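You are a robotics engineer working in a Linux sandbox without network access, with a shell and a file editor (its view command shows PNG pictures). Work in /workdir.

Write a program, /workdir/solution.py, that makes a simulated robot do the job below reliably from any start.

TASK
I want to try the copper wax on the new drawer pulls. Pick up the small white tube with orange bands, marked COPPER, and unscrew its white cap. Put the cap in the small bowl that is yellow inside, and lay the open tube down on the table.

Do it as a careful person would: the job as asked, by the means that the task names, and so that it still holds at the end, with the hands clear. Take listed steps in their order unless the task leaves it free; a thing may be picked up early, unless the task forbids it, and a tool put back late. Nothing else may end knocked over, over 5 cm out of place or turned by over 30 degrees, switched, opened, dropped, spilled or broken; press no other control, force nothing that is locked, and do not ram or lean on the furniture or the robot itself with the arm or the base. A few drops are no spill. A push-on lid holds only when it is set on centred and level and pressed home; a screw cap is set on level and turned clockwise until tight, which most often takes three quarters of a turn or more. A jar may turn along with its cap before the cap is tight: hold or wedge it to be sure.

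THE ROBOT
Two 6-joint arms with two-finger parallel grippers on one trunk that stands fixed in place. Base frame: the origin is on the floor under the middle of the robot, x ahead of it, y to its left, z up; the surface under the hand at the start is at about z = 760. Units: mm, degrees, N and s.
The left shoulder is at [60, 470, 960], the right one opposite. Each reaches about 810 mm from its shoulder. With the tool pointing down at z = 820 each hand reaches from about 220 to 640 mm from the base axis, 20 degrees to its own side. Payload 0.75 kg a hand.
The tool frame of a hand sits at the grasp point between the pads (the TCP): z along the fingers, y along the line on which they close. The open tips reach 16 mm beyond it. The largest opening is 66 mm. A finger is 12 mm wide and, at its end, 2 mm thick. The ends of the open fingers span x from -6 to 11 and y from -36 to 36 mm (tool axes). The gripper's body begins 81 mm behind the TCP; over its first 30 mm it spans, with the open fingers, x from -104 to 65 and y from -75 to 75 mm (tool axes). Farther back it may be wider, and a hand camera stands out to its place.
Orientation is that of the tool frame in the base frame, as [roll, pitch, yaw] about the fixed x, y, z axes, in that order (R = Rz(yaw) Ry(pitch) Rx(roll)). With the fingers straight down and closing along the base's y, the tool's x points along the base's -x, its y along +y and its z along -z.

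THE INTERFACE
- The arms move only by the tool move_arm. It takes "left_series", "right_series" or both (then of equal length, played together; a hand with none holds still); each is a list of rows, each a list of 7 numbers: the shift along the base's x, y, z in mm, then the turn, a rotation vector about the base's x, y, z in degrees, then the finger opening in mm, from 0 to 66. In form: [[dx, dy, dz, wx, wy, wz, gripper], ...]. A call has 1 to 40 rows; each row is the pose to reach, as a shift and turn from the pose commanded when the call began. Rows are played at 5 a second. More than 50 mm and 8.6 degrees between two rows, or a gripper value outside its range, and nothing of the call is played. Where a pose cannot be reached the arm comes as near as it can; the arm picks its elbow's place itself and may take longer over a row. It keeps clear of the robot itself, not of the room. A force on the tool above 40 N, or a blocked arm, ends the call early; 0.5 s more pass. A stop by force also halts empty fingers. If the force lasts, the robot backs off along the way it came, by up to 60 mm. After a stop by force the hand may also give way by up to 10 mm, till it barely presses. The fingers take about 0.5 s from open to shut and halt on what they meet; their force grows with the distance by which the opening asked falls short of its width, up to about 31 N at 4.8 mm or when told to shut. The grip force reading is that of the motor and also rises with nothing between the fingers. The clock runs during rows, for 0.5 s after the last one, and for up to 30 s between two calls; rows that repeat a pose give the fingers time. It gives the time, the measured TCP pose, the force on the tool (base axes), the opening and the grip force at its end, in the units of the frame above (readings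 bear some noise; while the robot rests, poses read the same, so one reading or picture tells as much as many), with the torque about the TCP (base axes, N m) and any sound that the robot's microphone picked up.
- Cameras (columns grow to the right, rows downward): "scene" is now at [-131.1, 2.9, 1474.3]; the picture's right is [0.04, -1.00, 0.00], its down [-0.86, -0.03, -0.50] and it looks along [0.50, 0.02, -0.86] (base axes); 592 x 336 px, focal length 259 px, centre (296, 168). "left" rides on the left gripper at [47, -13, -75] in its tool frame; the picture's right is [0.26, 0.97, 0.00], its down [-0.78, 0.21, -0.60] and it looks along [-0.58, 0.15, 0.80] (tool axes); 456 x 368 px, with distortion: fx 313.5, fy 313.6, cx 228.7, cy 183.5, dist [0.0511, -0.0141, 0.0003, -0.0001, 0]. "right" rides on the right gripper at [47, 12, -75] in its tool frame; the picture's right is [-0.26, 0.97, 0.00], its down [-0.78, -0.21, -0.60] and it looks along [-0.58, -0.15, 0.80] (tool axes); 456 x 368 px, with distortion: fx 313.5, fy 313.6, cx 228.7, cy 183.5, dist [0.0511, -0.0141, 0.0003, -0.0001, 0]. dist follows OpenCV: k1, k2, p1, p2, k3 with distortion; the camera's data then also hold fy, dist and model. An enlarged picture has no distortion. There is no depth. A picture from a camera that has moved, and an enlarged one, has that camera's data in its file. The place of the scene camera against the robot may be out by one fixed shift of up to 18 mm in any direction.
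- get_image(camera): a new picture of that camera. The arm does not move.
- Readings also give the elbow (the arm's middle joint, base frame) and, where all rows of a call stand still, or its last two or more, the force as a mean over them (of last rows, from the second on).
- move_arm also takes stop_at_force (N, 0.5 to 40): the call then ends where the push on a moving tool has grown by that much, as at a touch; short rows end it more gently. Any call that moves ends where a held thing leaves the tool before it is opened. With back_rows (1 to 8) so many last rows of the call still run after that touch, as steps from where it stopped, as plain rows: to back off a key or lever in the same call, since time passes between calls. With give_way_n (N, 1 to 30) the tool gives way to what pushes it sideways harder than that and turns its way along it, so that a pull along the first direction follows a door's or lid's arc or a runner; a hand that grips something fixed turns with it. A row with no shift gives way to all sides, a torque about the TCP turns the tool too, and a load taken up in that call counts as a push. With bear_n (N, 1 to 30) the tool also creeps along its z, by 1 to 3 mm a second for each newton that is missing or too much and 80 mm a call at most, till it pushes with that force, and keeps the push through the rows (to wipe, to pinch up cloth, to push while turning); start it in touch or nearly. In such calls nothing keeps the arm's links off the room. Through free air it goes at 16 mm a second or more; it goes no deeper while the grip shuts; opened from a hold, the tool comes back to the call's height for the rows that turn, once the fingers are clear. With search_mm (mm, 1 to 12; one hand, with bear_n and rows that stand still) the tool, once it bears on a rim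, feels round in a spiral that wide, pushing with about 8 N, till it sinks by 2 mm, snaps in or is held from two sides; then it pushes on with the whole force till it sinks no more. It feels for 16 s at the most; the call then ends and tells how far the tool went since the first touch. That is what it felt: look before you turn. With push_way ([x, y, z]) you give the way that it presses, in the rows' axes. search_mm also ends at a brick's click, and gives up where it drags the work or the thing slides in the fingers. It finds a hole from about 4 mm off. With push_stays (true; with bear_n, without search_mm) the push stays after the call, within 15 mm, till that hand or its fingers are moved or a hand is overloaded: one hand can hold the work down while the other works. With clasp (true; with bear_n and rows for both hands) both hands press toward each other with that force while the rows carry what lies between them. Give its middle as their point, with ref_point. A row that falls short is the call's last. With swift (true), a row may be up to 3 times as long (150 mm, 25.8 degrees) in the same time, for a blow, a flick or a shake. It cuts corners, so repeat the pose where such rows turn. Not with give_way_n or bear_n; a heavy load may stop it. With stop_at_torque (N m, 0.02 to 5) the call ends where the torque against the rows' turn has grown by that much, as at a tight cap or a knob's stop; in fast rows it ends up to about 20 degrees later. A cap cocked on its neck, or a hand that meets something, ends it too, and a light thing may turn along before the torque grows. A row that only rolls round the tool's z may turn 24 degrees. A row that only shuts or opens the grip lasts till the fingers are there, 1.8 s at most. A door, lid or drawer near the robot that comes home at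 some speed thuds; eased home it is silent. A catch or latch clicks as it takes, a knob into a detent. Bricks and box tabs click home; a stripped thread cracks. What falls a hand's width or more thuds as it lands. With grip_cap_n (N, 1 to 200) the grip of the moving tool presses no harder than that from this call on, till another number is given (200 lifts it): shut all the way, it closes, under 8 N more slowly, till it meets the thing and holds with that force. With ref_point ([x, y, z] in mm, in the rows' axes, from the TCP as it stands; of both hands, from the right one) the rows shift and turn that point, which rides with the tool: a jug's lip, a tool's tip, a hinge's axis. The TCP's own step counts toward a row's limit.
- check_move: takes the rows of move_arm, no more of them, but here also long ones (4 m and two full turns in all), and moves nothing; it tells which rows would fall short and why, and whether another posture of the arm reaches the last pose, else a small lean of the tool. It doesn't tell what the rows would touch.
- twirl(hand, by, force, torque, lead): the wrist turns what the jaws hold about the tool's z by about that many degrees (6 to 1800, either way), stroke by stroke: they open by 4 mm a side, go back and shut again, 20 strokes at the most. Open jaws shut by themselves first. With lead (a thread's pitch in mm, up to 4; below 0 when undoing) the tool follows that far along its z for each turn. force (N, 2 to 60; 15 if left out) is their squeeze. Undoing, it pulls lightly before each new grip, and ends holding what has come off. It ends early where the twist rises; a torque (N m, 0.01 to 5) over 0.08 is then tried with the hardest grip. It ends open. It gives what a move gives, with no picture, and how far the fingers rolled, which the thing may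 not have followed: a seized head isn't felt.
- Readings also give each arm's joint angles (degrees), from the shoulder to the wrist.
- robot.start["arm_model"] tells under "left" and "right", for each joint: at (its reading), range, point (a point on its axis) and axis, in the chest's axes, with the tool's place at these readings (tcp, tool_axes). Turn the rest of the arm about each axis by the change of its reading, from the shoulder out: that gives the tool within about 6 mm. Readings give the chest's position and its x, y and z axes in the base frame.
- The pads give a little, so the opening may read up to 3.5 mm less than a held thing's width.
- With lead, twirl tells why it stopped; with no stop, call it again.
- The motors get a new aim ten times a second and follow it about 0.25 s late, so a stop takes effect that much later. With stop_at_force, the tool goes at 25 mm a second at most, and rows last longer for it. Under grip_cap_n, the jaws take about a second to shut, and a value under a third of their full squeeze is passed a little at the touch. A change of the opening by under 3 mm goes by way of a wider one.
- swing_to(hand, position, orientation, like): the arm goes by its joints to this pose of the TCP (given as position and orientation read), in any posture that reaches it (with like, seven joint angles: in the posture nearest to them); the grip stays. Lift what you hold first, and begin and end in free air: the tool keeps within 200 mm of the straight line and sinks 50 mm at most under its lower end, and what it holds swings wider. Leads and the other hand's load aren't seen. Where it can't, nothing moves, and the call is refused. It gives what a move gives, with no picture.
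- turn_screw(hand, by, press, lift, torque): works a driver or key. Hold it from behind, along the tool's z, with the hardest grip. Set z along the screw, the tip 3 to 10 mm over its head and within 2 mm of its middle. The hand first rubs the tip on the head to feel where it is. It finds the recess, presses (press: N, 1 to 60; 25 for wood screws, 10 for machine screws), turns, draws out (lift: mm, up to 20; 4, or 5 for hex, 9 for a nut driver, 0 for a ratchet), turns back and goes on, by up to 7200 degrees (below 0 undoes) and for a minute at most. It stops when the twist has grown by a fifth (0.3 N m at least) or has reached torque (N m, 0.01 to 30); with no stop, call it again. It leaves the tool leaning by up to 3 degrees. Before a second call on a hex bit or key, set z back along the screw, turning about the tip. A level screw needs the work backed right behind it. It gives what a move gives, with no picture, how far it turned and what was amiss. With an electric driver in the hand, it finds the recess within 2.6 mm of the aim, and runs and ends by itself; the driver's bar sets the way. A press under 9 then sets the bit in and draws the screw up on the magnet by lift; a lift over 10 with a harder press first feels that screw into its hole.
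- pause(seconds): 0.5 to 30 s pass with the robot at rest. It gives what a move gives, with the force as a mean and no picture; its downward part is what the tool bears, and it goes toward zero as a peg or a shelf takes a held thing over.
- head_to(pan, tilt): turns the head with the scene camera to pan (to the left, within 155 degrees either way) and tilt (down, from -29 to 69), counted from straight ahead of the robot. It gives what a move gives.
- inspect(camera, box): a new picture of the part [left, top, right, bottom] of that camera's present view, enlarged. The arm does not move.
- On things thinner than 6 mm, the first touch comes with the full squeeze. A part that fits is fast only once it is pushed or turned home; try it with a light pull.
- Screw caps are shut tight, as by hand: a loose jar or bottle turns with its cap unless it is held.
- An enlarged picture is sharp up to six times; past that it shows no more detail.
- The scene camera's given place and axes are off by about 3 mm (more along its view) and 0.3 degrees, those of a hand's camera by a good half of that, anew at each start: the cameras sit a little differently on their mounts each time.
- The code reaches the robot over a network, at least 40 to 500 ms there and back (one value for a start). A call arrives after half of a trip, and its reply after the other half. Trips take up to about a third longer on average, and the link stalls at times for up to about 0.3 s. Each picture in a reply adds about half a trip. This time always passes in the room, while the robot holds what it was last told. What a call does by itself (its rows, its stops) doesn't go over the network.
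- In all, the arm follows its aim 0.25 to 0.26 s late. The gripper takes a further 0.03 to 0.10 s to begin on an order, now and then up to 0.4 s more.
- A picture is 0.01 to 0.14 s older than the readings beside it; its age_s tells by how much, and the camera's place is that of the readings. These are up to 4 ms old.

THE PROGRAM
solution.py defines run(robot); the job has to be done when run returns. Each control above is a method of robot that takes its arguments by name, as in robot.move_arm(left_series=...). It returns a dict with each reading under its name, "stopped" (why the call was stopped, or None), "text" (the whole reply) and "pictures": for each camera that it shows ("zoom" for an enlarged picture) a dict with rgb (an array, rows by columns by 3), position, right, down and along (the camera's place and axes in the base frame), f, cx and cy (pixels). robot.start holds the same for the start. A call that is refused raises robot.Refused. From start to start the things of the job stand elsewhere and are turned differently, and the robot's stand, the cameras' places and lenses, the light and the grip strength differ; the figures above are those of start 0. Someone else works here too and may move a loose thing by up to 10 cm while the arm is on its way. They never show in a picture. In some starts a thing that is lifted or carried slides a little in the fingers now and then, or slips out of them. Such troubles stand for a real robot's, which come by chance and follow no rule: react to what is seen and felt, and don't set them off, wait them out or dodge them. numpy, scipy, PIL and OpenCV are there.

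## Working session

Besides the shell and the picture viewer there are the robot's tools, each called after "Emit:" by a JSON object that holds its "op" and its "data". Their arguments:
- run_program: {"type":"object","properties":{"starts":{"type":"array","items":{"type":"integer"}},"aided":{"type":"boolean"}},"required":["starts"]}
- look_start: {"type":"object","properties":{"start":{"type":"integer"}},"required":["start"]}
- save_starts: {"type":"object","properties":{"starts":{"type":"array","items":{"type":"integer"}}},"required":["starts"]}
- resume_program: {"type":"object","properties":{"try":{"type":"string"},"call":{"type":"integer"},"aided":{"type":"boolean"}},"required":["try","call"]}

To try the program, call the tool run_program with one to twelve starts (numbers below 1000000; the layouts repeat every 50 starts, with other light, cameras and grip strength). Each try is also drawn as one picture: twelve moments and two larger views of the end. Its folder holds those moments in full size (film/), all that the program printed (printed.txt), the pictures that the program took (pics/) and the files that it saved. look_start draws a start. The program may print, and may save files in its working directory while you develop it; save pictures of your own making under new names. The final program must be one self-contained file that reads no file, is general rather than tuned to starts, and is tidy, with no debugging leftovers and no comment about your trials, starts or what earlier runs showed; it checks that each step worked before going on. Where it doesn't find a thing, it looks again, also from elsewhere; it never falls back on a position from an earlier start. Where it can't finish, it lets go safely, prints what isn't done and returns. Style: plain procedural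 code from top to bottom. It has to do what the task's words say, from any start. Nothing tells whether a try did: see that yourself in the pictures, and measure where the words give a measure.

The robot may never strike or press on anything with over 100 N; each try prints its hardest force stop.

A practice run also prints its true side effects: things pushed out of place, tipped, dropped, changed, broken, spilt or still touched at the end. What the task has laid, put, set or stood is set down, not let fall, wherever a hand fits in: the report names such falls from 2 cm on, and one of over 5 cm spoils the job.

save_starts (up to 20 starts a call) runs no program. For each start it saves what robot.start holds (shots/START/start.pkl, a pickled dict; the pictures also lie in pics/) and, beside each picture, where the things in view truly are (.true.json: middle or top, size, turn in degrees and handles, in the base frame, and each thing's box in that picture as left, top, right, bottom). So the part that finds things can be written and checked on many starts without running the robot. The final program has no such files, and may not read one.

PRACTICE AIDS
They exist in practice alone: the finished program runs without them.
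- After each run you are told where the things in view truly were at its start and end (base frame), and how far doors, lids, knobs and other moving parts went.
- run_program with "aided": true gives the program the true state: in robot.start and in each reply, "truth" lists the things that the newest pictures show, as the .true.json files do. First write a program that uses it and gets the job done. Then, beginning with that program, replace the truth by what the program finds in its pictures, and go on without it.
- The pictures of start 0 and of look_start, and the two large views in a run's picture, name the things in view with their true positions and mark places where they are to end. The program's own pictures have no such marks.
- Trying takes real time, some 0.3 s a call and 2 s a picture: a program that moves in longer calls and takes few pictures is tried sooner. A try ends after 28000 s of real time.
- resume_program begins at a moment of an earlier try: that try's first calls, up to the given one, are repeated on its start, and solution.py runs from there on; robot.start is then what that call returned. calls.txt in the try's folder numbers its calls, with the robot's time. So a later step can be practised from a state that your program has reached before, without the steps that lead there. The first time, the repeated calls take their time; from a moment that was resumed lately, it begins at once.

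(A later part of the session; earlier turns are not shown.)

```bash
cd /workdir && cat mk.sh out.sh && wc -l src/*.py && cat src/a_arm.py
```

```text
#!/bin/bash
cd /workdir; cat src/a_arm.py src/b_see.py src/c_find.py src/d_pick.py src/e_job.py "$@" > solution.py; python3 -c "import ast;ast.parse(open('solution.py').read())"; wc -l solution.py
#!/bin/bash
# out.sh RUN PATTERN
for d in runs/$1*; do echo "== $d"; grep -E "$2" $d/trace.txt | cut -c1-${3:-170}; done
  179 src/a_arm.py
  201 src/b_see.py
  115 src/c_find.py
  211 src/d_pick.py
   59 src/dev.py
  256 src/e_job.py
 1021 total
import cv2
import numpy as np
from scipy.ndimage import distance_transform_edt, gaussian_filter, map_coordinates
from scipy.optimize import least_squares
from scipy.spatial.transform import Rotation

UP = np.array([0.0, 0.0, 1.0])
TABLE = 760.0

# The arms: shoulders, link lengths and joint limits.
SHOULDER = {"left": np.array([60.0, 470.0, 960.0]), "right": np.array([60.0, -470.0, 960.0])}
MIRROR = {"left": -1.0, "right": 1.0}
UPPER_ARM, FOREARM, WRIST_TO_TCP, ELBOW_OFFSET = 305.9, 300.0, 200.0, 11.3
TOOL_ON_WRIST = np.array([[0.0, 0.0, 1.0], [0.0, 1.0, 0.0], [-1.0, 0.0, 0.0]])
REACH = 592.0
JOINT_LOW = np.array([-170.0, -60.0, 5.0, -165.0, 8.0, -168.0])
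JOINT_HIGH = np.array([170.0, 67.0, 170.0, 165.0, 122.0, 168.0])
TIP = 16.0

readings = {}
cameras = {}
opening = {"left": 66.0, "right": 66.0}
commanded = {}
extra_sag = {"left": np.zeros(6), "right": np.zeros(6)}


class Trouble(Exception):
    """A step did not work."""


# ---------------------------------------------------------------- geometry

def unit(v):
    return np.asarray(v, float) / np.linalg.norm(v)


def level(v):
    return unit([v[0], v[1], 0.0])


def turn(axis, degrees):
    return Rotation.from_rotvec(unit(axis) * degrees, degrees=True).as_matrix()


def turn_between(first, second):
    return Rotation.from_matrix(second @ first.T).as_rotvec(degrees=True)


def angle_between(a, b):
    return np.degrees(np.arccos(np.clip(unit(a) @ unit(b), -1, 1)))


def frame(z, x):
    """Axes with this z, and with x as near to the given one as can be."""
    z = unit(z)
    x = unit(x - z * np.dot(x, z))
    return np.column_stack([x, np.cross(z, x), z])


def euler(order, angles):
    return Rotation.from_euler(order, angles, degrees=True).as_matrix()


def forward(hand, q):
    side = MIRROR[hand]
    forearm = euler("ZY", [side * q[0], q[1] + q[2] - 90])
    elbow = SHOULDER[hand] + euler("ZY", [side * q[0], q[1] + ELBOW_OFFSET])[:, 2] * UPPER_ARM
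    axes = forearm @ euler("XYX", [side * q[3], q[4], side * q[5]]) @ TOOL_ON_WRIST
    return elbow + forearm[:, 0] * FOREARM + axes[:, 2] * WRIST_TO_TCP, axes


def inverse(hand, place, axes):
    side = MIRROR[hand]
    wrist = place - axes[:, 2] * WRIST_TO_TCP - SHOULDER[hand]
    bend = np.arccos(np.clip((wrist @ wrist - UPPER_ARM ** 2 - FOREARM ** 2) / (2 * UPPER_ARM * FOREARM), -1, 1))
    lean = np.arctan2(np.hypot(*wrist[:2]), wrist[2]) - np.arctan2(FOREARM * np.sin(bend), UPPER_ARM + FOREARM * np.cos(bend))
    pan, lean, bend = np.degrees([np.arctan2(wrist[1], wrist[0]), lean, bend])
    in_forearm = euler("ZY", [pan, lean + bend - 90]).T @ axes @ TOOL_ON_WRIST.T
    twist, pitch, roll = Rotation.from_matrix(in_forearm).as_euler("XYX", degrees=True)
    return np.array([side * pan, lean - ELBOW_OFFSET, bend + ELBOW_OFFSET, side * twist, pitch, side * roll])


def reachable(hand, place, axes, margin=0.0):
    q = inverse(hand, place, axes)
    stretch = np.linalg.norm(place - axes[:, 2] * WRIST_TO_TCP - SHOULDER[hand])
    return stretch < REACH - margin and np.all(q > JOINT_LOW) and np.all(q < JOINT_HIGH)


# ---------------------------------------------------------------- moving

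def pose(hand):
    return np.array(readings[hand + "_position"], float), euler("xyz", readings[hand + "_orientation"])


def joints(hand):
    return inverse(hand, *pose(hand))


def sag_and_friction(hand, q):
    """For each joint, in degrees: how far the command lies from it at rest, and how much farther it must lie to move it."""
    place, axes = forward(hand, q)
    out = np.hypot(*(place - axes[:, 2] * WRIST_TO_TCP / 2 - SHOULDER[hand])[:2])
    sag = np.array([0, -out / 360, -0.4, 0, 0, 0]) + extra_sag[hand]
    return sag, np.array([0.08, 0.25 + out / 700, 0.3, 0.12, 0.15, 0.15])


def play(robot, hand, path, **options):
    """Command a list of joint postures, one a row."""
    start, start_axes = forward(hand, commanded[hand])
    rows = []
    for q in path:
        place, axes = forward(hand, q)
        rows.append([*map(float, place - start), *map(float, turn_between(start_axes, axes)), float(opening[hand])])
    readings.update(robot.move_arm(**{hand + "_series": rows}, **options))
    commanded[hand] = path[-1]
    if readings["stopped"]:
        commanded[hand] = joints(hand)
        raise Trouble("the %s hand was stopped: %s" % (hand, readings["stopped"]))


def command(robot, hand, last, step=25.0, swing=6.0, rest=2):
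    """Take the command straight through joint space, in rows of at most `step` mm and `swing` degrees."""
    coarse = [forward(hand, q) for q in np.linspace(commanded[hand], last, 9)]
    rows = max(max(np.linalg.norm(b[0] - a[0]) / step, np.linalg.norm(turn_between(a[1], b[1])) / swing)
               for a, b in zip(coarse, coarse[1:]))
    path = list(np.linspace(commanded[hand], last, int(8 * rows) + 2)[1:]) + [last] * rest
    per_call = int(160 / swing)
    for first in range(0, len(path), per_call):
        play(robot, hand, path[first:first + per_call])


def move(robot, hand, place, axes, within=None, step=25.0):
    """Go to a pose, aiming beyond it by what sag and friction hold back; with `within`, correct till it is that near."""
    if not reachable(hand, place, axes, margin=-9):
        raise Trouble("the %s hand cannot reach %s" % (hand, np.round(place)))
    goal = inverse(hand, place, axes)
    for attempt in range(5):
        before = joints(hand)
        sag, friction = sag_and_friction(hand, goal)
        way = np.clip((goal - before) / 0.12, -1, 1)
        lead = sag + friction * way
        if attempt:
            present = commanded[hand] - before
            lead = np.where((np.abs(way) == 1) & ((present - lead) * way > 0), present, lead)
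        command(robot, hand, goal + lead, step)
        went = joints(hand) - before
        surprise = commanded[hand] - joints(hand) - sag - friction * np.sign(went)
        extra_sag[hand] += 0.3 * np.clip(surprise, -0.5, 0.5) * (np.abs(went) > 0.4)
        if within is None or np.linalg.norm(pose(hand)[0] - place) < within:
            break
    if within is not None:
        relax(robot, hand)


def relax(robot, hand):
    """Put the command in the middle of the friction's band, so that the hand does not creep."""
    command(robot, hand, joints(hand) + sag_and_friction(hand, joints(hand))[0], rest=0)


def shift(robot, hand, by, **options):
    place, axes = pose(hand)
    move(robot, hand, place + by, axes, **options)


def swing(robot, hand, place, axes):
    """Go to a pose by the robot's own joint move, after which the command is known exactly."""
    q = inverse(hand, place, axes)
    orientation = Rotation.from_matrix(axes).as_euler("xyz", degrees=True)
    readings.update(robot.swing_to(hand=hand, position=place.tolist(), orientation=orientation.tolist(),
                                   like=np.insert(q, 2, 0.0).tolist()))
    commanded[hand] = q


def set_fingers(robot, hand, width, force=None):
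    """Open or shut the fingers in place; returns the opening that they come to."""
    opening[hand] = width
    play(robot, hand, [commanded[hand]] * 5, **({} if force is None else {"grip_cap_n": force}))
    return readings[hand + "_opening"]
```

```bash
cd /workdir && cat src/b_see.py src/c_find.py
```

```text
# ---------------------------------------------------------------- shapes

RING = 36


def ring(x, width, height):
    angles = np.linspace(0, 2 * np.pi, RING, endpoint=False)
    return np.column_stack([np.full(RING, x), width * np.cos(angles), height * np.sin(angles)])


# A shape is a list of convex parts, each made of rings round its own x axis.
# The tube's x runs from the flat crimp to the cap; its rings are the edges of the two orange bands.
CAP_BASE, CAP_END = 31.3, 44.5
BODY = np.vstack([ring(-39.0, 14.5, 0.5), ring(-34.0, 14.4, 0.8), ring(20.4, 9.9, 9.3), ring(27.0, 9.2, 9.2)])
CAP = np.vstack([ring(CAP_BASE, 7.55, 7.55), ring(CAP_END, 7.55, 7.55)])
NECK = np.vstack([ring(CAP_BASE, 4.0, 4.0), ring(39.0, 4.0, 4.0)])
BOWL_RADIUS, BOWL_HEIGHT, BOWL_FLOOR = 59.5, 46.0, 7.0
RED, BLUE = 0, 2
OUTLINE, END_PART, BAND = 0, 1, 2

# "height" is that of the shape's origin over the table, "grip" where along x it is gripped, "width" how wide it is there;
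# "colour" is the channel in which it stands out.
SHUT_TUBE = {"name": "tube", "parts": [BODY, CAP], "banded": True, "colour": RED, "height": 7.0, "grip": 12.0, "width": 20.0}
OPEN_TUBE = dict(SHUT_TUBE, parts=[BODY, NECK])
TUBE_BODY = dict(SHUT_TUBE, parts=[BODY])
LOOSE_CAP = {"name": "cap", "parts": [CAP - CAP.mean(0)], "banded": False, "colour": BLUE, "height": 7.0, "grip": 0.0, "width": 14.0}
BOWL = {"name": "bowl", "parts": [np.vstack([ring(0.0, BOWL_RADIUS, BOWL_RADIUS), ring(-34.0, 45.0, 45.0)])],
        "banded": False, "colour": RED, "height": BOWL_HEIGHT}


# ---------------------------------------------------------------- seeing

def project(picture, points):
    offset = np.asarray(points, float) - picture["position"]
    depth = np.maximum(offset @ picture["along"], 1.0)
    return np.stack([picture["cx"] + picture["f"] * (offset @ picture["right"]) / depth,
                     picture["cy"] + picture["f"] * (offset @ picture["down"]) / depth], -1)


def sight_line(picture, pixel):
    return (picture["along"] + picture["right"] * (pixel[0] - picture["cx"]) / picture["f"]
            + picture["down"] * (pixel[1] - picture["cy"]) / picture["f"])


def on_plane(picture, pixel, height):
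    way = sight_line(picture, pixel)
    return picture["position"] + way * (height - picture["position"][2]) / way[2]


def channels(picture, shape, blur):
    """Brightness in the shape's colour, and orangeness."""
    rgb = gaussian_filter(picture["rgb"].astype(np.float32), (blur, blur, 0))
    return rgb[..., shape["colour"]], rgb[..., RED] - rgb[..., BLUE]


def visible_edges(picture, shape, place, axes, spacing):
    """Points on the edges that the shape would show: in its own frame, with the way to the dark side and their kind."""
    pixels = [project(picture, part @ axes.T + place) for part in shape["parts"]]
    hulls = [cv2.convexHull(p.astype(np.float32), returnPoints=False)[:, 0] for p in pixels]
    edges = []
    for k, (part, p, hull) in enumerate(zip(shape["parts"], pixels, hulls)):
        for a, b in zip(hull, np.roll(hull, -1)):
            joint_ring = shape["banded"] and a // RING == b // RING == (3, 0)[k]
            crimp = shape["banded"] and k == 0 and max(a, b) < RING
            if not joint_ring:
                edges.append((part[a], part[b], p[a], p[b], p[a] - p.mean(0), BAND if crimp else k))
    if shape["banded"]:
        eye = axes.T @ (picture["position"] - place)
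        forwards = project(picture, place + axes[:, 0]) - project(picture, place)
        for index, sign in ((1, 1), (2, -1)):
            for i in range(RING):
                a, b = index * RING + i, index * RING + (i + 1) % RING
                if unit(np.cross(BODY[b] - BODY[a], BODY[2 * RING + i] - BODY[RING + i])) @ unit(eye - BODY[a]) > 0.2:
                    edges.append((BODY[a], BODY[b], pixels[0][a], pixels[0][b], sign * forwards, BAND))
    points, normals, kinds, along = [], [], [], 0.0
    for start, end, u, v, outwards, kind in edges:
        length = np.linalg.norm(v - u) + 1e-9
        normal = np.array([v[1] - u[1], u[0] - v[0]]) / length
        others = [p[hull].astype(np.float32) for k, (p, hull) in enumerate(zip(pixels, hulls)) if k not in (kind, kind - BAND)]
        for share in np.arange(along, length, spacing) / length:
            pixel = tuple(map(float, u + (v - u) * share))
            if all(cv2.pointPolygonTest(other, pixel, True) < -3 for other in others):
                points.append(start + (end - start) * share)
                normals.append(normal * np.sign(normal @ outwards))
                kinds.append(kind)
        along = (along - length) % spacing
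    return np.array(points), np.array(normals), np.array(kinds)


def match_shape(picture, shape, guesses, radius):
    """Slide each guessed pose across the picture, by up to `radius` mm; return the best (score, place, axes) of each."""
    size = np.ptp(project(picture, np.vstack(shape["parts"]) @ guesses[0][1].T + guesses[0][0]), axis=0).max()
    scale = min(1.0, 70.0 / size)
    slopes = []
    for channel in channels(picture, shape, 1.0 / scale):
        small = cv2.resize(channel, None, fx=scale, fy=scale, interpolation=cv2.INTER_AREA)
        down, right = np.gradient(small)
        strength = np.hypot(right, down) + 8.0
        slopes += [-right / strength, -down / strength]
    pad = 60
    slopes = cv2.copyMakeBorder(np.dstack(slopes).astype(np.float32), pad, pad, pad, pad, cv2.BORDER_CONSTANT)
    found = []
    for place, axes in guesses:
        points, normals, kinds = visible_edges(picture, shape, place, axes, 2.0 / scale)
        pixels = np.floor(project(picture, points @ axes.T + place) * scale).astype(int)
        corner = pixels.min(0)
        pixels -= corner
        if pixels.max() > 2 * pad:
            continue
        template = np.zeros((pixels[:, 1].max() + 1, pixels[:, 0].max() + 1, 4), np.float32)
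        for (u, v), normal, kind in zip(pixels, normals, kinds):
            template[v, u, 2 * (kind == BAND):][:2] += normal / len(kinds)
        scores = cv2.matchTemplate(slopes, template, cv2.TM_CCORR)
        mm = (place - picture["position"]) @ picture["along"] / picture["f"] / scale
        rows, columns = np.indices(scores.shape)
        right, down = (columns - pad - corner[0]) * mm, (rows - pad - corner[1]) * mm
        scores[np.hypot(right, down) > radius] = -1
        best = np.unravel_index(scores.argmax(), scores.shape)
        found.append((float(scores[best]), place + right[best] * picture["right"] + down[best] * picture["down"], axes))
    return sorted(found, key=lambda item: -item[0])


def find_edges(maps, pixels, normals, kinds, span):
    """The strongest bright-to-dark step across each expected edge: how far off it lies, and whether there is one."""
    steps = np.arange(-span - 1, span + 1.01, 0.5)
    probes = pixels[:, None] + normals[:, None] * steps[None, :, None] - 0.5
    bright, orange = (map_coordinates(m, [probes[..., 1], probes[..., 0]], order=1, cval=np.nan) for m in maps)
    profile = np.where((kinds == BAND)[:, None], orange, bright)
    fall = np.nan_to_num(profile[:, :-2] - profile[:, 2:])
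    peak = np.clip(fall.argmax(1), 1, fall.shape[1] - 2)
    before, at, after = (fall[np.arange(len(peak)), peak + k] for k in (-1, 0, 1))
    between = np.clip((before - after) / (2 * (before - 2 * at + after) - 1e-9), -1, 1)
    return steps[peak + 1] + 0.5 * between, at > 10


def fit_shape(picture, shape, place, axes, give_mm, give_degrees):
    """Refine a pose on the picture's edges. Returns place, axes and, for each kind of edge, the share that was seen."""
    maps = channels(picture, shape, 0.8)
    size = np.ptp(project(picture, np.vstack(shape["parts"]) @ axes.T + place), axis=0).max()
    near = max(1.2, size / 150)
    change = np.zeros(6)

    def changed(x):
        return place + x[:3], Rotation.from_rotvec(x[3:], degrees=True).as_matrix() @ axes

    def pixels_at(x, points):
        return project(picture, points @ changed(x)[1].T + changed(x)[0])

    for span in np.ceil(near * np.array([6, 5, 4, 3, 2, 2])):
        points, normals, kinds = visible_edges(picture, shape, *changed(change), max(2.0, size / 70))
        pixels = pixels_at(change, points)
        off, seen = find_edges(maps, pixels, normals, kinds, span)
        targets = pixels + normals * off[:, None]

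        def misfit(x):
            miss = ((pixels_at(x, points) - targets) * normals).sum(1)[seen] / (span / 4)
            return np.concatenate([np.sign(miss) * np.sqrt(np.log1p(miss ** 2)), x[:3] / give_mm, x[3:] / give_degrees])

        change = least_squares(misfit, change, max_nfev=12).x
    good = seen & (np.abs(((pixels_at(change, points) - targets) * normals).sum(1)) < near)
    return (*changed(change), [good[kinds == k].mean() if np.any(kinds == k) else 0.0 for k in range(3)])


def locate(picture, shape, guesses, radius, give_mm=10.0, give_degrees=5.0):
    """The best fit near any of the guesses, as (place, axes, shares of the edges seen)."""
    fits = [fit_shape(picture, shape, place, axes, give_mm, give_degrees)
            for _, place, axes in match_shape(picture, shape, guesses, radius)[:3]]
    return max(fits, key=lambda fit: sum(fit[2]), default=(*guesses[0], [0.0, 0.0, 0.0]))


def note_cameras(start):
    """Keep each camera's lens and, for the hands' cameras, its place and axes in the tool frame."""
    for name, picture in start["pictures"].items():
        cameras[name] = dict(picture)
        if name in SHOULDER:
            place, axes = pose(name)
            cameras[name].update({key: axes.T @ picture[key] for key in ("right", "down", "along")})
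            cameras[name]["position"] = axes.T @ (picture["position"] - place)


def camera_now(name):
    camera = dict(cameras[name])
    if name in SHOULDER:
        place, axes = pose(name)
        camera.update({key: axes @ camera[key] for key in ("right", "down", "along")})
        camera["position"] = place + axes @ camera["position"]
    return camera


def close_up(robot, name, shape, place, axes, margin):
    """An enlarged picture of where the shape is expected, with `margin` mm round it."""
    camera = camera_now(name)
    pixels = project(camera, np.vstack(shape["parts"]) @ axes.T + place)
    size = np.array(camera["rgb"].shape[1::-1])
    room = margin * camera["f"] / np.linalg.norm(place - camera["position"])
    half = size / 2 * np.clip(((np.ptp(pixels, axis=0) + 2 * room) / size).max(), 1 / 6, 1)
    middle = np.clip((pixels.min(0) + pixels.max(0)) / 2, half, size - half)
    box = [int(round(v)) for v in (*(middle - half), *(middle + half))]
    return robot.inspect(camera=name, box=box)["pictures"]["zoom"]



# ---------------------------------------------------------------- finding things

NEAR, FAR, LEFT, RIGHT = 200.0, 700.0, 460.0, -340.0
MM_A_PIXEL = 1.25
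BENCH = np.array([420.0, -60.0, TABLE])
UPRIGHT = np.array([[0.0, 0.0, -1.0], [0.0, 1.0, 0.0], [1.0, 0.0, 0.0]])
HEADINGS = [turn(UP, degrees)[:, 0] for degrees in range(0, 360, 10)]


def lying(heading, tilt=7.0):
    """The axes of a thing that lies on the table; the tube's cap end rests a little higher than its crimp."""
    side = unit(np.cross(UP, heading))
    return turn(side, -tilt) @ np.column_stack([level(heading), side, UP])


def poses_on_table(shape, place, heading):
    """The ways in which a thing may have come to rest: a tube near the given heading, the cap standing or lying any way."""
    if shape["banded"]:
        return [(place, lying(turn(UP, degrees) @ heading)) for degrees in (0, -8, 8, -16, 16)]
    return [(place, UPRIGHT)] + [(place, lying(way, 0)) for way in HEADINGS[:18:2]]


def top_view(picture):
    """The picture redrawn as if its camera looked straight down, so that the table has one scale all over."""
    rows, columns = (np.indices((int((FAR - NEAR) / MM_A_PIXEL), int((LEFT - RIGHT) / MM_A_PIXEL))) + 0.5) * MM_A_PIXEL
    source = project(picture, np.dstack([FAR - rows, LEFT - columns, np.full_like(rows, TABLE)])) - 0.5
    eye = picture["position"]
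    return {"rgb": cv2.remap(picture["rgb"], source.astype(np.float32), None, cv2.INTER_LINEAR),
            "position": eye, "along": -UP, "right": np.array([0.0, -1.0, 0.0]), "down": np.array([-1.0, 0.0, 0.0]),
            "f": (eye[2] - TABLE) / MM_A_PIXEL, "cx": (LEFT - eye[1]) / MM_A_PIXEL, "cy": (FAR - eye[0]) / MM_A_PIXEL}


def table_view(robot, camera):
    corners = np.array([[x, y, TABLE] for x in (NEAR + 60, FAR) for y in (LEFT - 40, RIGHT + 40)])
    return top_view(close_up(robot, camera, {"parts": [corners]}, np.zeros(3), np.eye(3), 0))


def blobs(view, mask, height, smallest, largest):
    """Where the patches of the mask with an area in that range (square mm) lie, the largest first."""
    _, _, stats, middles = cv2.connectedComponentsWithStats(mask.astype(np.uint8))
    areas = stats[:, cv2.CC_STAT_AREA] * MM_A_PIXEL ** 2
    return [on_plane(view, middles[k] + 0.5, TABLE + height) for k in np.argsort(-areas) if k and smallest < areas[k] < largest]


def yellow(picture):
    hue, saturation, value = cv2.split(cv2.cvtColor(cv2.GaussianBlur(picture["rgb"], (3, 3), 0), cv2.COLOR_RGB2HSV))
    return (hue > 17) & (hue < 38) & (saturation > 130) & (value > 70)


def candidates(view, shape):
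    """Likely places of the shape in a top view, each as a list of guessed poses."""
    if shape is BOWL:
        return [[(place + UP * 15, UPRIGHT)] for place in blobs(view, yellow(view), 30.0, 1500, 16000)[:2]]
    if shape is LOOSE_CAP:
        white = view["rgb"][..., BLUE] > 0.5 * np.percentile(view["rgb"][..., BLUE], 99.8)
        return [poses_on_table(shape, place, None) for place in blobs(view, white, shape["height"], 80, 520)[:8]]
    middle = np.array([450.0, 0.0, TABLE + shape["height"]])
    found = []
    for _, place, axes in match_shape(view, shape, [(middle, lying(way)) for way in HEADINGS], 1000):
        near = [guesses for guesses in found if np.linalg.norm(guesses[0][0] - place) < 30]
        if near:
            near[0].append((place, axes))
        else:
            found.append([(place, axes)])
    return [guesses[:4] + [(guesses[0][0], turn(UP, 180) @ guesses[0][1])] for guesses in found[:4]]


def free_spot(view, tube, bowl, wished):
    """A place near the wished one where the table is bare all round. The tube itself does not count as being in the way."""
    slope = np.hypot(*np.gradient(gaussian_filter(view["rgb"].astype(np.float32).mean(2), 0.8)))
    _, labels, stats, _ = cv2.connectedComponentsWithStats((slope > 5 * np.median(slope)).astype(np.uint8))
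    rows, columns = (np.indices(slope.shape) + 0.5) * MM_A_PIXEL

    def away(place):
        return np.hypot(FAR - rows - place[0], LEFT - columns - place[1])

    edges = (labels > 0) & (stats[labels, cv2.CC_STAT_AREA] > 50) & (away(tube) > 55)
    room = np.minimum(distance_transform_edt(~edges) * MM_A_PIXEL, away(bowl) - BOWL_RADIUS)
    score = np.minimum(room, 85) - 0.3 * away(wished) - 2 * np.maximum(away(SHOULDER["right"]) - 560, 0)
    best = np.unravel_index(score.argmax(), score.shape)
    return np.array([FAR - rows[best], LEFT - columns[best], TABLE])


def is_seen(shape, shares, least):
    return shares[OUTLINE] > least and (not shape["banded"] or shares[BAND] > least)


def find(robot, shape):
    """Search the table from the head, then through the cameras of the hands; returns the thing's place and axes."""
    viewpoints = [("scene", 0), ("left", job.get("bowl", BENCH + [0, 300, 0])), ("left", BENCH + [0, 80, 0]),
                  ("right", BENCH - [0, 80, 0]), ("scene", 20), ("scene", -20)]
    for camera, viewpoint in viewpoints:
        if camera == "scene":
            robot.head_to(pan=viewpoint, tilt=52)
            cameras["scene"] = robot.get_image(camera="scene")["pictures"]["scene"]
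        elif camera == "right" and held["right"]:
            continue
        else:
            tool = tilted(SHOULDER[camera] - viewpoint, 0, 0)
            travel(robot, camera, backed_off(np.array([viewpoint[0], viewpoint[1], TABLE]), tool, 200), tool)
        fits = []
        for guesses in candidates(table_view(robot, camera), shape):
            picture = close_up(robot, camera, shape, *guesses[0], 20)
            place, axes, shares = locate(picture, shape, guesses, 20)
            if is_seen(shape, shares, 0.8 if shape is LOOSE_CAP else 0.55):
                fits.append((sum(shares), on_plane(picture, project(picture, place), TABLE + shape["height"]), axes))
                if shape is not LOOSE_CAP:
                    break
        if camera in SHOULDER:
            park(robot, camera)
        if fits:
            return max(fits, key=lambda fit: fit[0])[1:]
    raise Trouble("the %s was not found" % shape["name"])
```

```bash
cd /workdir && cat src/d_pick.py
```

```text
def look(robot, hand, shape, guesses, radius, least=0.5, give_degrees=5.0):
    """Measure the pose of a thing with a hand's camera."""
    picture = close_up(robot, hand, shape, *guesses[0], 0.7 * radius)
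    place, axes, shares = locate(picture, shape, guesses, radius, give_degrees=give_degrees)
    if not is_seen(shape, shares, least):
        raise Trouble("the %s hand does not see the %s where it should be" % (hand, shape["name"]))
    return place, axes


# ---------------------------------------------------------------- picking up and setting down

CARRY = 850.0
OTHER = {"left": "right", "right": "left"}
# Points in the tool frame: the front of the gripper's body, its camera, and the backs of its fingers.
GRIPPER = np.array([[x, y, -81.0] for x in (-104, -60, -20, 20, 65) for y in (-75, -25, 25, 75)] + [[65.0, 0.0, -60.0]]
                   + [[0.0, side * y, z] for y, z in ((28, -10), (36, -35), (48, -60)) for side in (1, -1)])

held = {"left": None, "right": None}
job = {"cap": "on the tube", "strokes": 0, "picks": 0, "tube laid": False}


def tilted(heading, lean, roll):
    """A tool that points down with its camera towards the heading, its fingers leant that way and rolled about it."""
    return turn(level(heading), roll) @ frame(-UP + level(heading) * np.tan(np.radians(lean)), level(heading))


def fingertips(width):
    return np.array([[x, side * (width / 2 + 2), TIP] for x in (-6.0, 6.0) for side in (1, -1)])


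def too_low(tcp, tool):
    """By how many mm the gripper comes too near to the table or to the bowl."""
    points = tcp + GRIPPER @ tool.T
    over_bowl = np.linalg.norm((points - job["bowl"])[:, :2], axis=1) < BOWL_RADIUS + 15
    return max(0.0, np.max(TABLE + np.where(over_bowl, BOWL_HEIGHT + 8, 15) - points[:, 2]))


def within_reach(hand, place, axes):
    while np.linalg.norm(place - axes[:, 2] * WRIST_TO_TCP - SHOULDER[hand]) > REACH + 6:
        place = place + 2 * level(SHOULDER[hand] - place)
    return place


def rise(robot, hand):
    place, axes = pose(hand)
    if place[2] < CARRY - 15:
        move(robot, hand, within_reach(hand, np.array([place[0], place[1], CARRY]), axes), axes, step=12)


def travel(robot, hand, place, axes):
    rise(robot, hand)
    move(robot, hand, within_reach(hand, place, axes), axes)


def parked(hand):
    return np.array([300.0, -400 * MIRROR[hand], 1000.0]), tilted([-1, 0, 0], 0, 0)


def park(robot, hand):
    """Take an empty hand out of the way and out of the head's view; a hand that holds something waits over the table."""
    place, axes = parked(hand)
    if held[hand]:
        place, axes = np.array([job["spot"][0], -190 * MIRROR[hand], CARRY + 20]), pose(hand)[1]
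    if np.linalg.norm(pose(hand)[0] - place) > 25:
        travel(robot, hand, place, axes)


def backed_off(tcp, tool, back):
    """A place behind the given one from which the hand's camera has it well in view."""
    return tcp + back * (0.4 * tool[:, 0] - tool[:, 2])


def grip_pose(hand, shape, place, axes, style):
    yaw, lean, roll = style
    standing = abs(axes[2, 0]) > 0.7
    tool = tilted(turn(UP, yaw) @ (SHOULDER[hand] - place if standing else axes[:, 0]), lean, roll)
    tcp = place + axes[:, 0] * shape["grip"] - tool[:, 2] * 9.5
    under = place[2] - shape["height"] + 0.5 - (tcp + fingertips(shape["width"] + 16) @ tool.T)[:, 2].min()
    return tcp + tool[:, 2] / tool[2, 2] * max(under, 0.0), tool


def plan_grip(hand, shape, place, axes, bound_for, margin):
    """The best (cost, style) of grip: one that can be carried to `bound_for`, or with None one that leaves the cap free."""
    if bound_for is None:
        yaws, leans = [0], range(0, 21, 4)
    else:
        yaws, leans = range(0, 360, 180 if shape["banded"] else 90), range(-36, 37, 4)
    plans = [(np.inf, None)]
    for style in [(yaw, lean, roll) for yaw in yaws for lean in leans for roll in range(-10, 11, 2)]:
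        tcp, tool = grip_pose(hand, shape, place, axes, style)
        if reachable(hand, tcp, tool, margin):
            cost = 2 * abs(style[2]) + 2 * too_low(tcp, tool)
            if bound_for is None:
                cost += abs(style[1] - 12) / 2
            else:
                cost += abs(style[1]) / 4 + style[0] / 60 + 15 * (not reachable(hand, tcp + (bound_for - place) * [1, 1, 0], tool, 5))
            plans.append((cost, style))
    return min(plans, key=lambda plan: plan[0])


def note_held(hand, shape, place, axes):
    tcp, tool = pose(hand)
    held[hand] = {**(held[hand] or {"table": TABLE}), "shape": shape, "place": tool.T @ (place - tcp), "axes": tool.T @ axes}


def carried(hand):
    tcp, tool = pose(hand)
    return tcp + tool @ held[hand]["place"], tool @ held[hand]["axes"]


def grips_something(hand):
    return opening[hand] == 0 and readings[hand + "_opening"] > 4


def check_held(robot, hand):
    """Make sure that the thing is still between the fingers. For a tube, tell whether its seat there could be measured."""
    shape = held[hand]["shape"]
    if not grips_something(hand):
        raise Trouble("the %s is not in the %s hand" % (shape["name"], hand))
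    if shape is LOOSE_CAP:
        return True
    place, axes = carried(hand)
    picture = close_up(robot, hand, SHUT_TUBE, place, axes, 18)
    for angles in ((0, -8, 8), range(-48, 49, 8)):
        guesses = [(place, turn(pose(hand)[1][:, 1], degrees) @ axes) for degrees in angles]
        seen_place, seen_axes, shares = locate(picture, TUBE_BODY, guesses, 25)
        if shares[OUTLINE] > 0.3 and shares[BAND] > 0.7:
            note_held(hand, shape, seen_place, seen_axes)
            return True
    return False


def let_go(robot, hand, width):
    """Open the fingers and draw them back along their own length."""
    set_fingers(robot, hand, width)
    held[hand] = None
    tcp, tool = pose(hand)
    move(robot, hand, within_reach(hand, tcp - tool[:, 2] * 35, tool), tool, step=10)


def take(robot, hand, shape, place, axes, force, bound_for=None):
    """Pick a thing off the table, measuring its place again at every step down."""
    park(robot, OTHER[hand])
    opening[hand] = shape["width"] + 16
    back = 85
    for step in range(10):
        if step < 2:
            style = plan_grip(hand, shape, place, axes, bound_for, 0)[1] or plan_grip(hand, shape, place, axes, bound_for, -7)[1]
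        if style is None:
            raise Trouble("the %s hand cannot reach the %s" % (hand, shape["name"]))
        tcp, tool = grip_pose(hand, shape, place, axes, style)
        if step == 0:
            travel(robot, hand, backed_off(tcp, tool, back), tool)
        else:
            move(robot, hand, within_reach(hand, backed_off(tcp, tool, back), tool), tool, within=4 if back > 20 else 1.5, step=15)
        turns = [turn(UP, degrees) for degrees in (0, -7, 7)]
        place, axes = look(robot, hand, shape, [(place, t @ axes) for t in turns], 45 if back > 20 else 20)
        off = np.linalg.norm(backed_off(*grip_pose(hand, shape, place, axes, style), back) - pose(hand)[0])
        if back == 0 and off < 3:
            break
        if back < 20 and off > 8:
            shift(robot, hand, UP * 30)
            back = 40
        else:
            back = {85: 40, 40: 15}.get(back, 0)
    else:
        raise Trouble("the %s hand does not settle on the %s" % (hand, shape["name"]))
    set_fingers(robot, hand, 0, force)
    note_held(hand, shape, place, axes)
    held[hand]["table"] = place[2] - shape["height"]
    check_held(robot, hand)
    rise(robot, hand)
    check_held(robot, hand)


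def plan_setting_down(hand, spot):
    """The tool's pose in which the held thing lies as flat as it can, just over the table at the spot."""
    thing = held[hand]
    points = np.vstack([np.vstack(thing["shape"]["parts"]) @ thing["axes"].T + thing["place"], fingertips(36)])
    heading = np.cross(pose(hand)[1][:, 1], -UP)
    plans = []
    for yaw in range(-60, 61, 20):
        for lean, roll in [(lean, roll) for lean in range(-36, 37, 4) for roll in range(-8, 9, 4)]:
            tool = tilted(turn(UP, yaw) @ heading, lean, roll)
            tcp = spot - tool @ thing["place"]
            tcp[2] = thing["table"] + 2.5 - (points @ tool[2]).min()
            if reachable(hand, tcp, tool):
                awkward = not reachable("right", spot + UP * 20, tilted(tool @ thing["axes"][:, 0], 4, 0))
                cost = tcp[2] + tool[2] @ thing["place"] + 0.2 * abs(roll) + 0.03 * abs(yaw) + 2 * too_low(tcp, tool)
                plans.append((cost + 20 * awkward, tcp, tool))
    if not plans:
        raise Trouble("the %s hand cannot reach the free place on the table" % hand)
    return min(plans, key=lambda plan: plan[0])[1:]


def set_down(robot, hand, spot):
    """Lay the held thing on the table, let go, and see that it lies there; returns its pose."""
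    tcp, tool = plan_setting_down(hand, spot)
    travel(robot, hand, np.array([tcp[0], tcp[1], max(CARRY, tcp[2] + 30)]), tool)
    move(robot, hand, within_reach(hand, tcp + UP * 30, tool), tool, step=12)
    check_held(robot, hand)
    tcp, tool = plan_setting_down(hand, spot)
    move(robot, hand, tcp + UP * 8, tool, step=8)
    move(robot, hand, tcp, tool, within=1.5, step=8)
    shape, (place, axes) = held[hand]["shape"], carried(hand)
    place[2] = held[hand]["table"] + shape["height"]
    let_go(robot, hand, shape["width"] + 16)
    move(robot, hand, within_reach(hand, backed_off(tcp, tool, 75), tool), tool)
    return look(robot, hand, shape, poses_on_table(shape, place, axes[:, 0]), 40)
```

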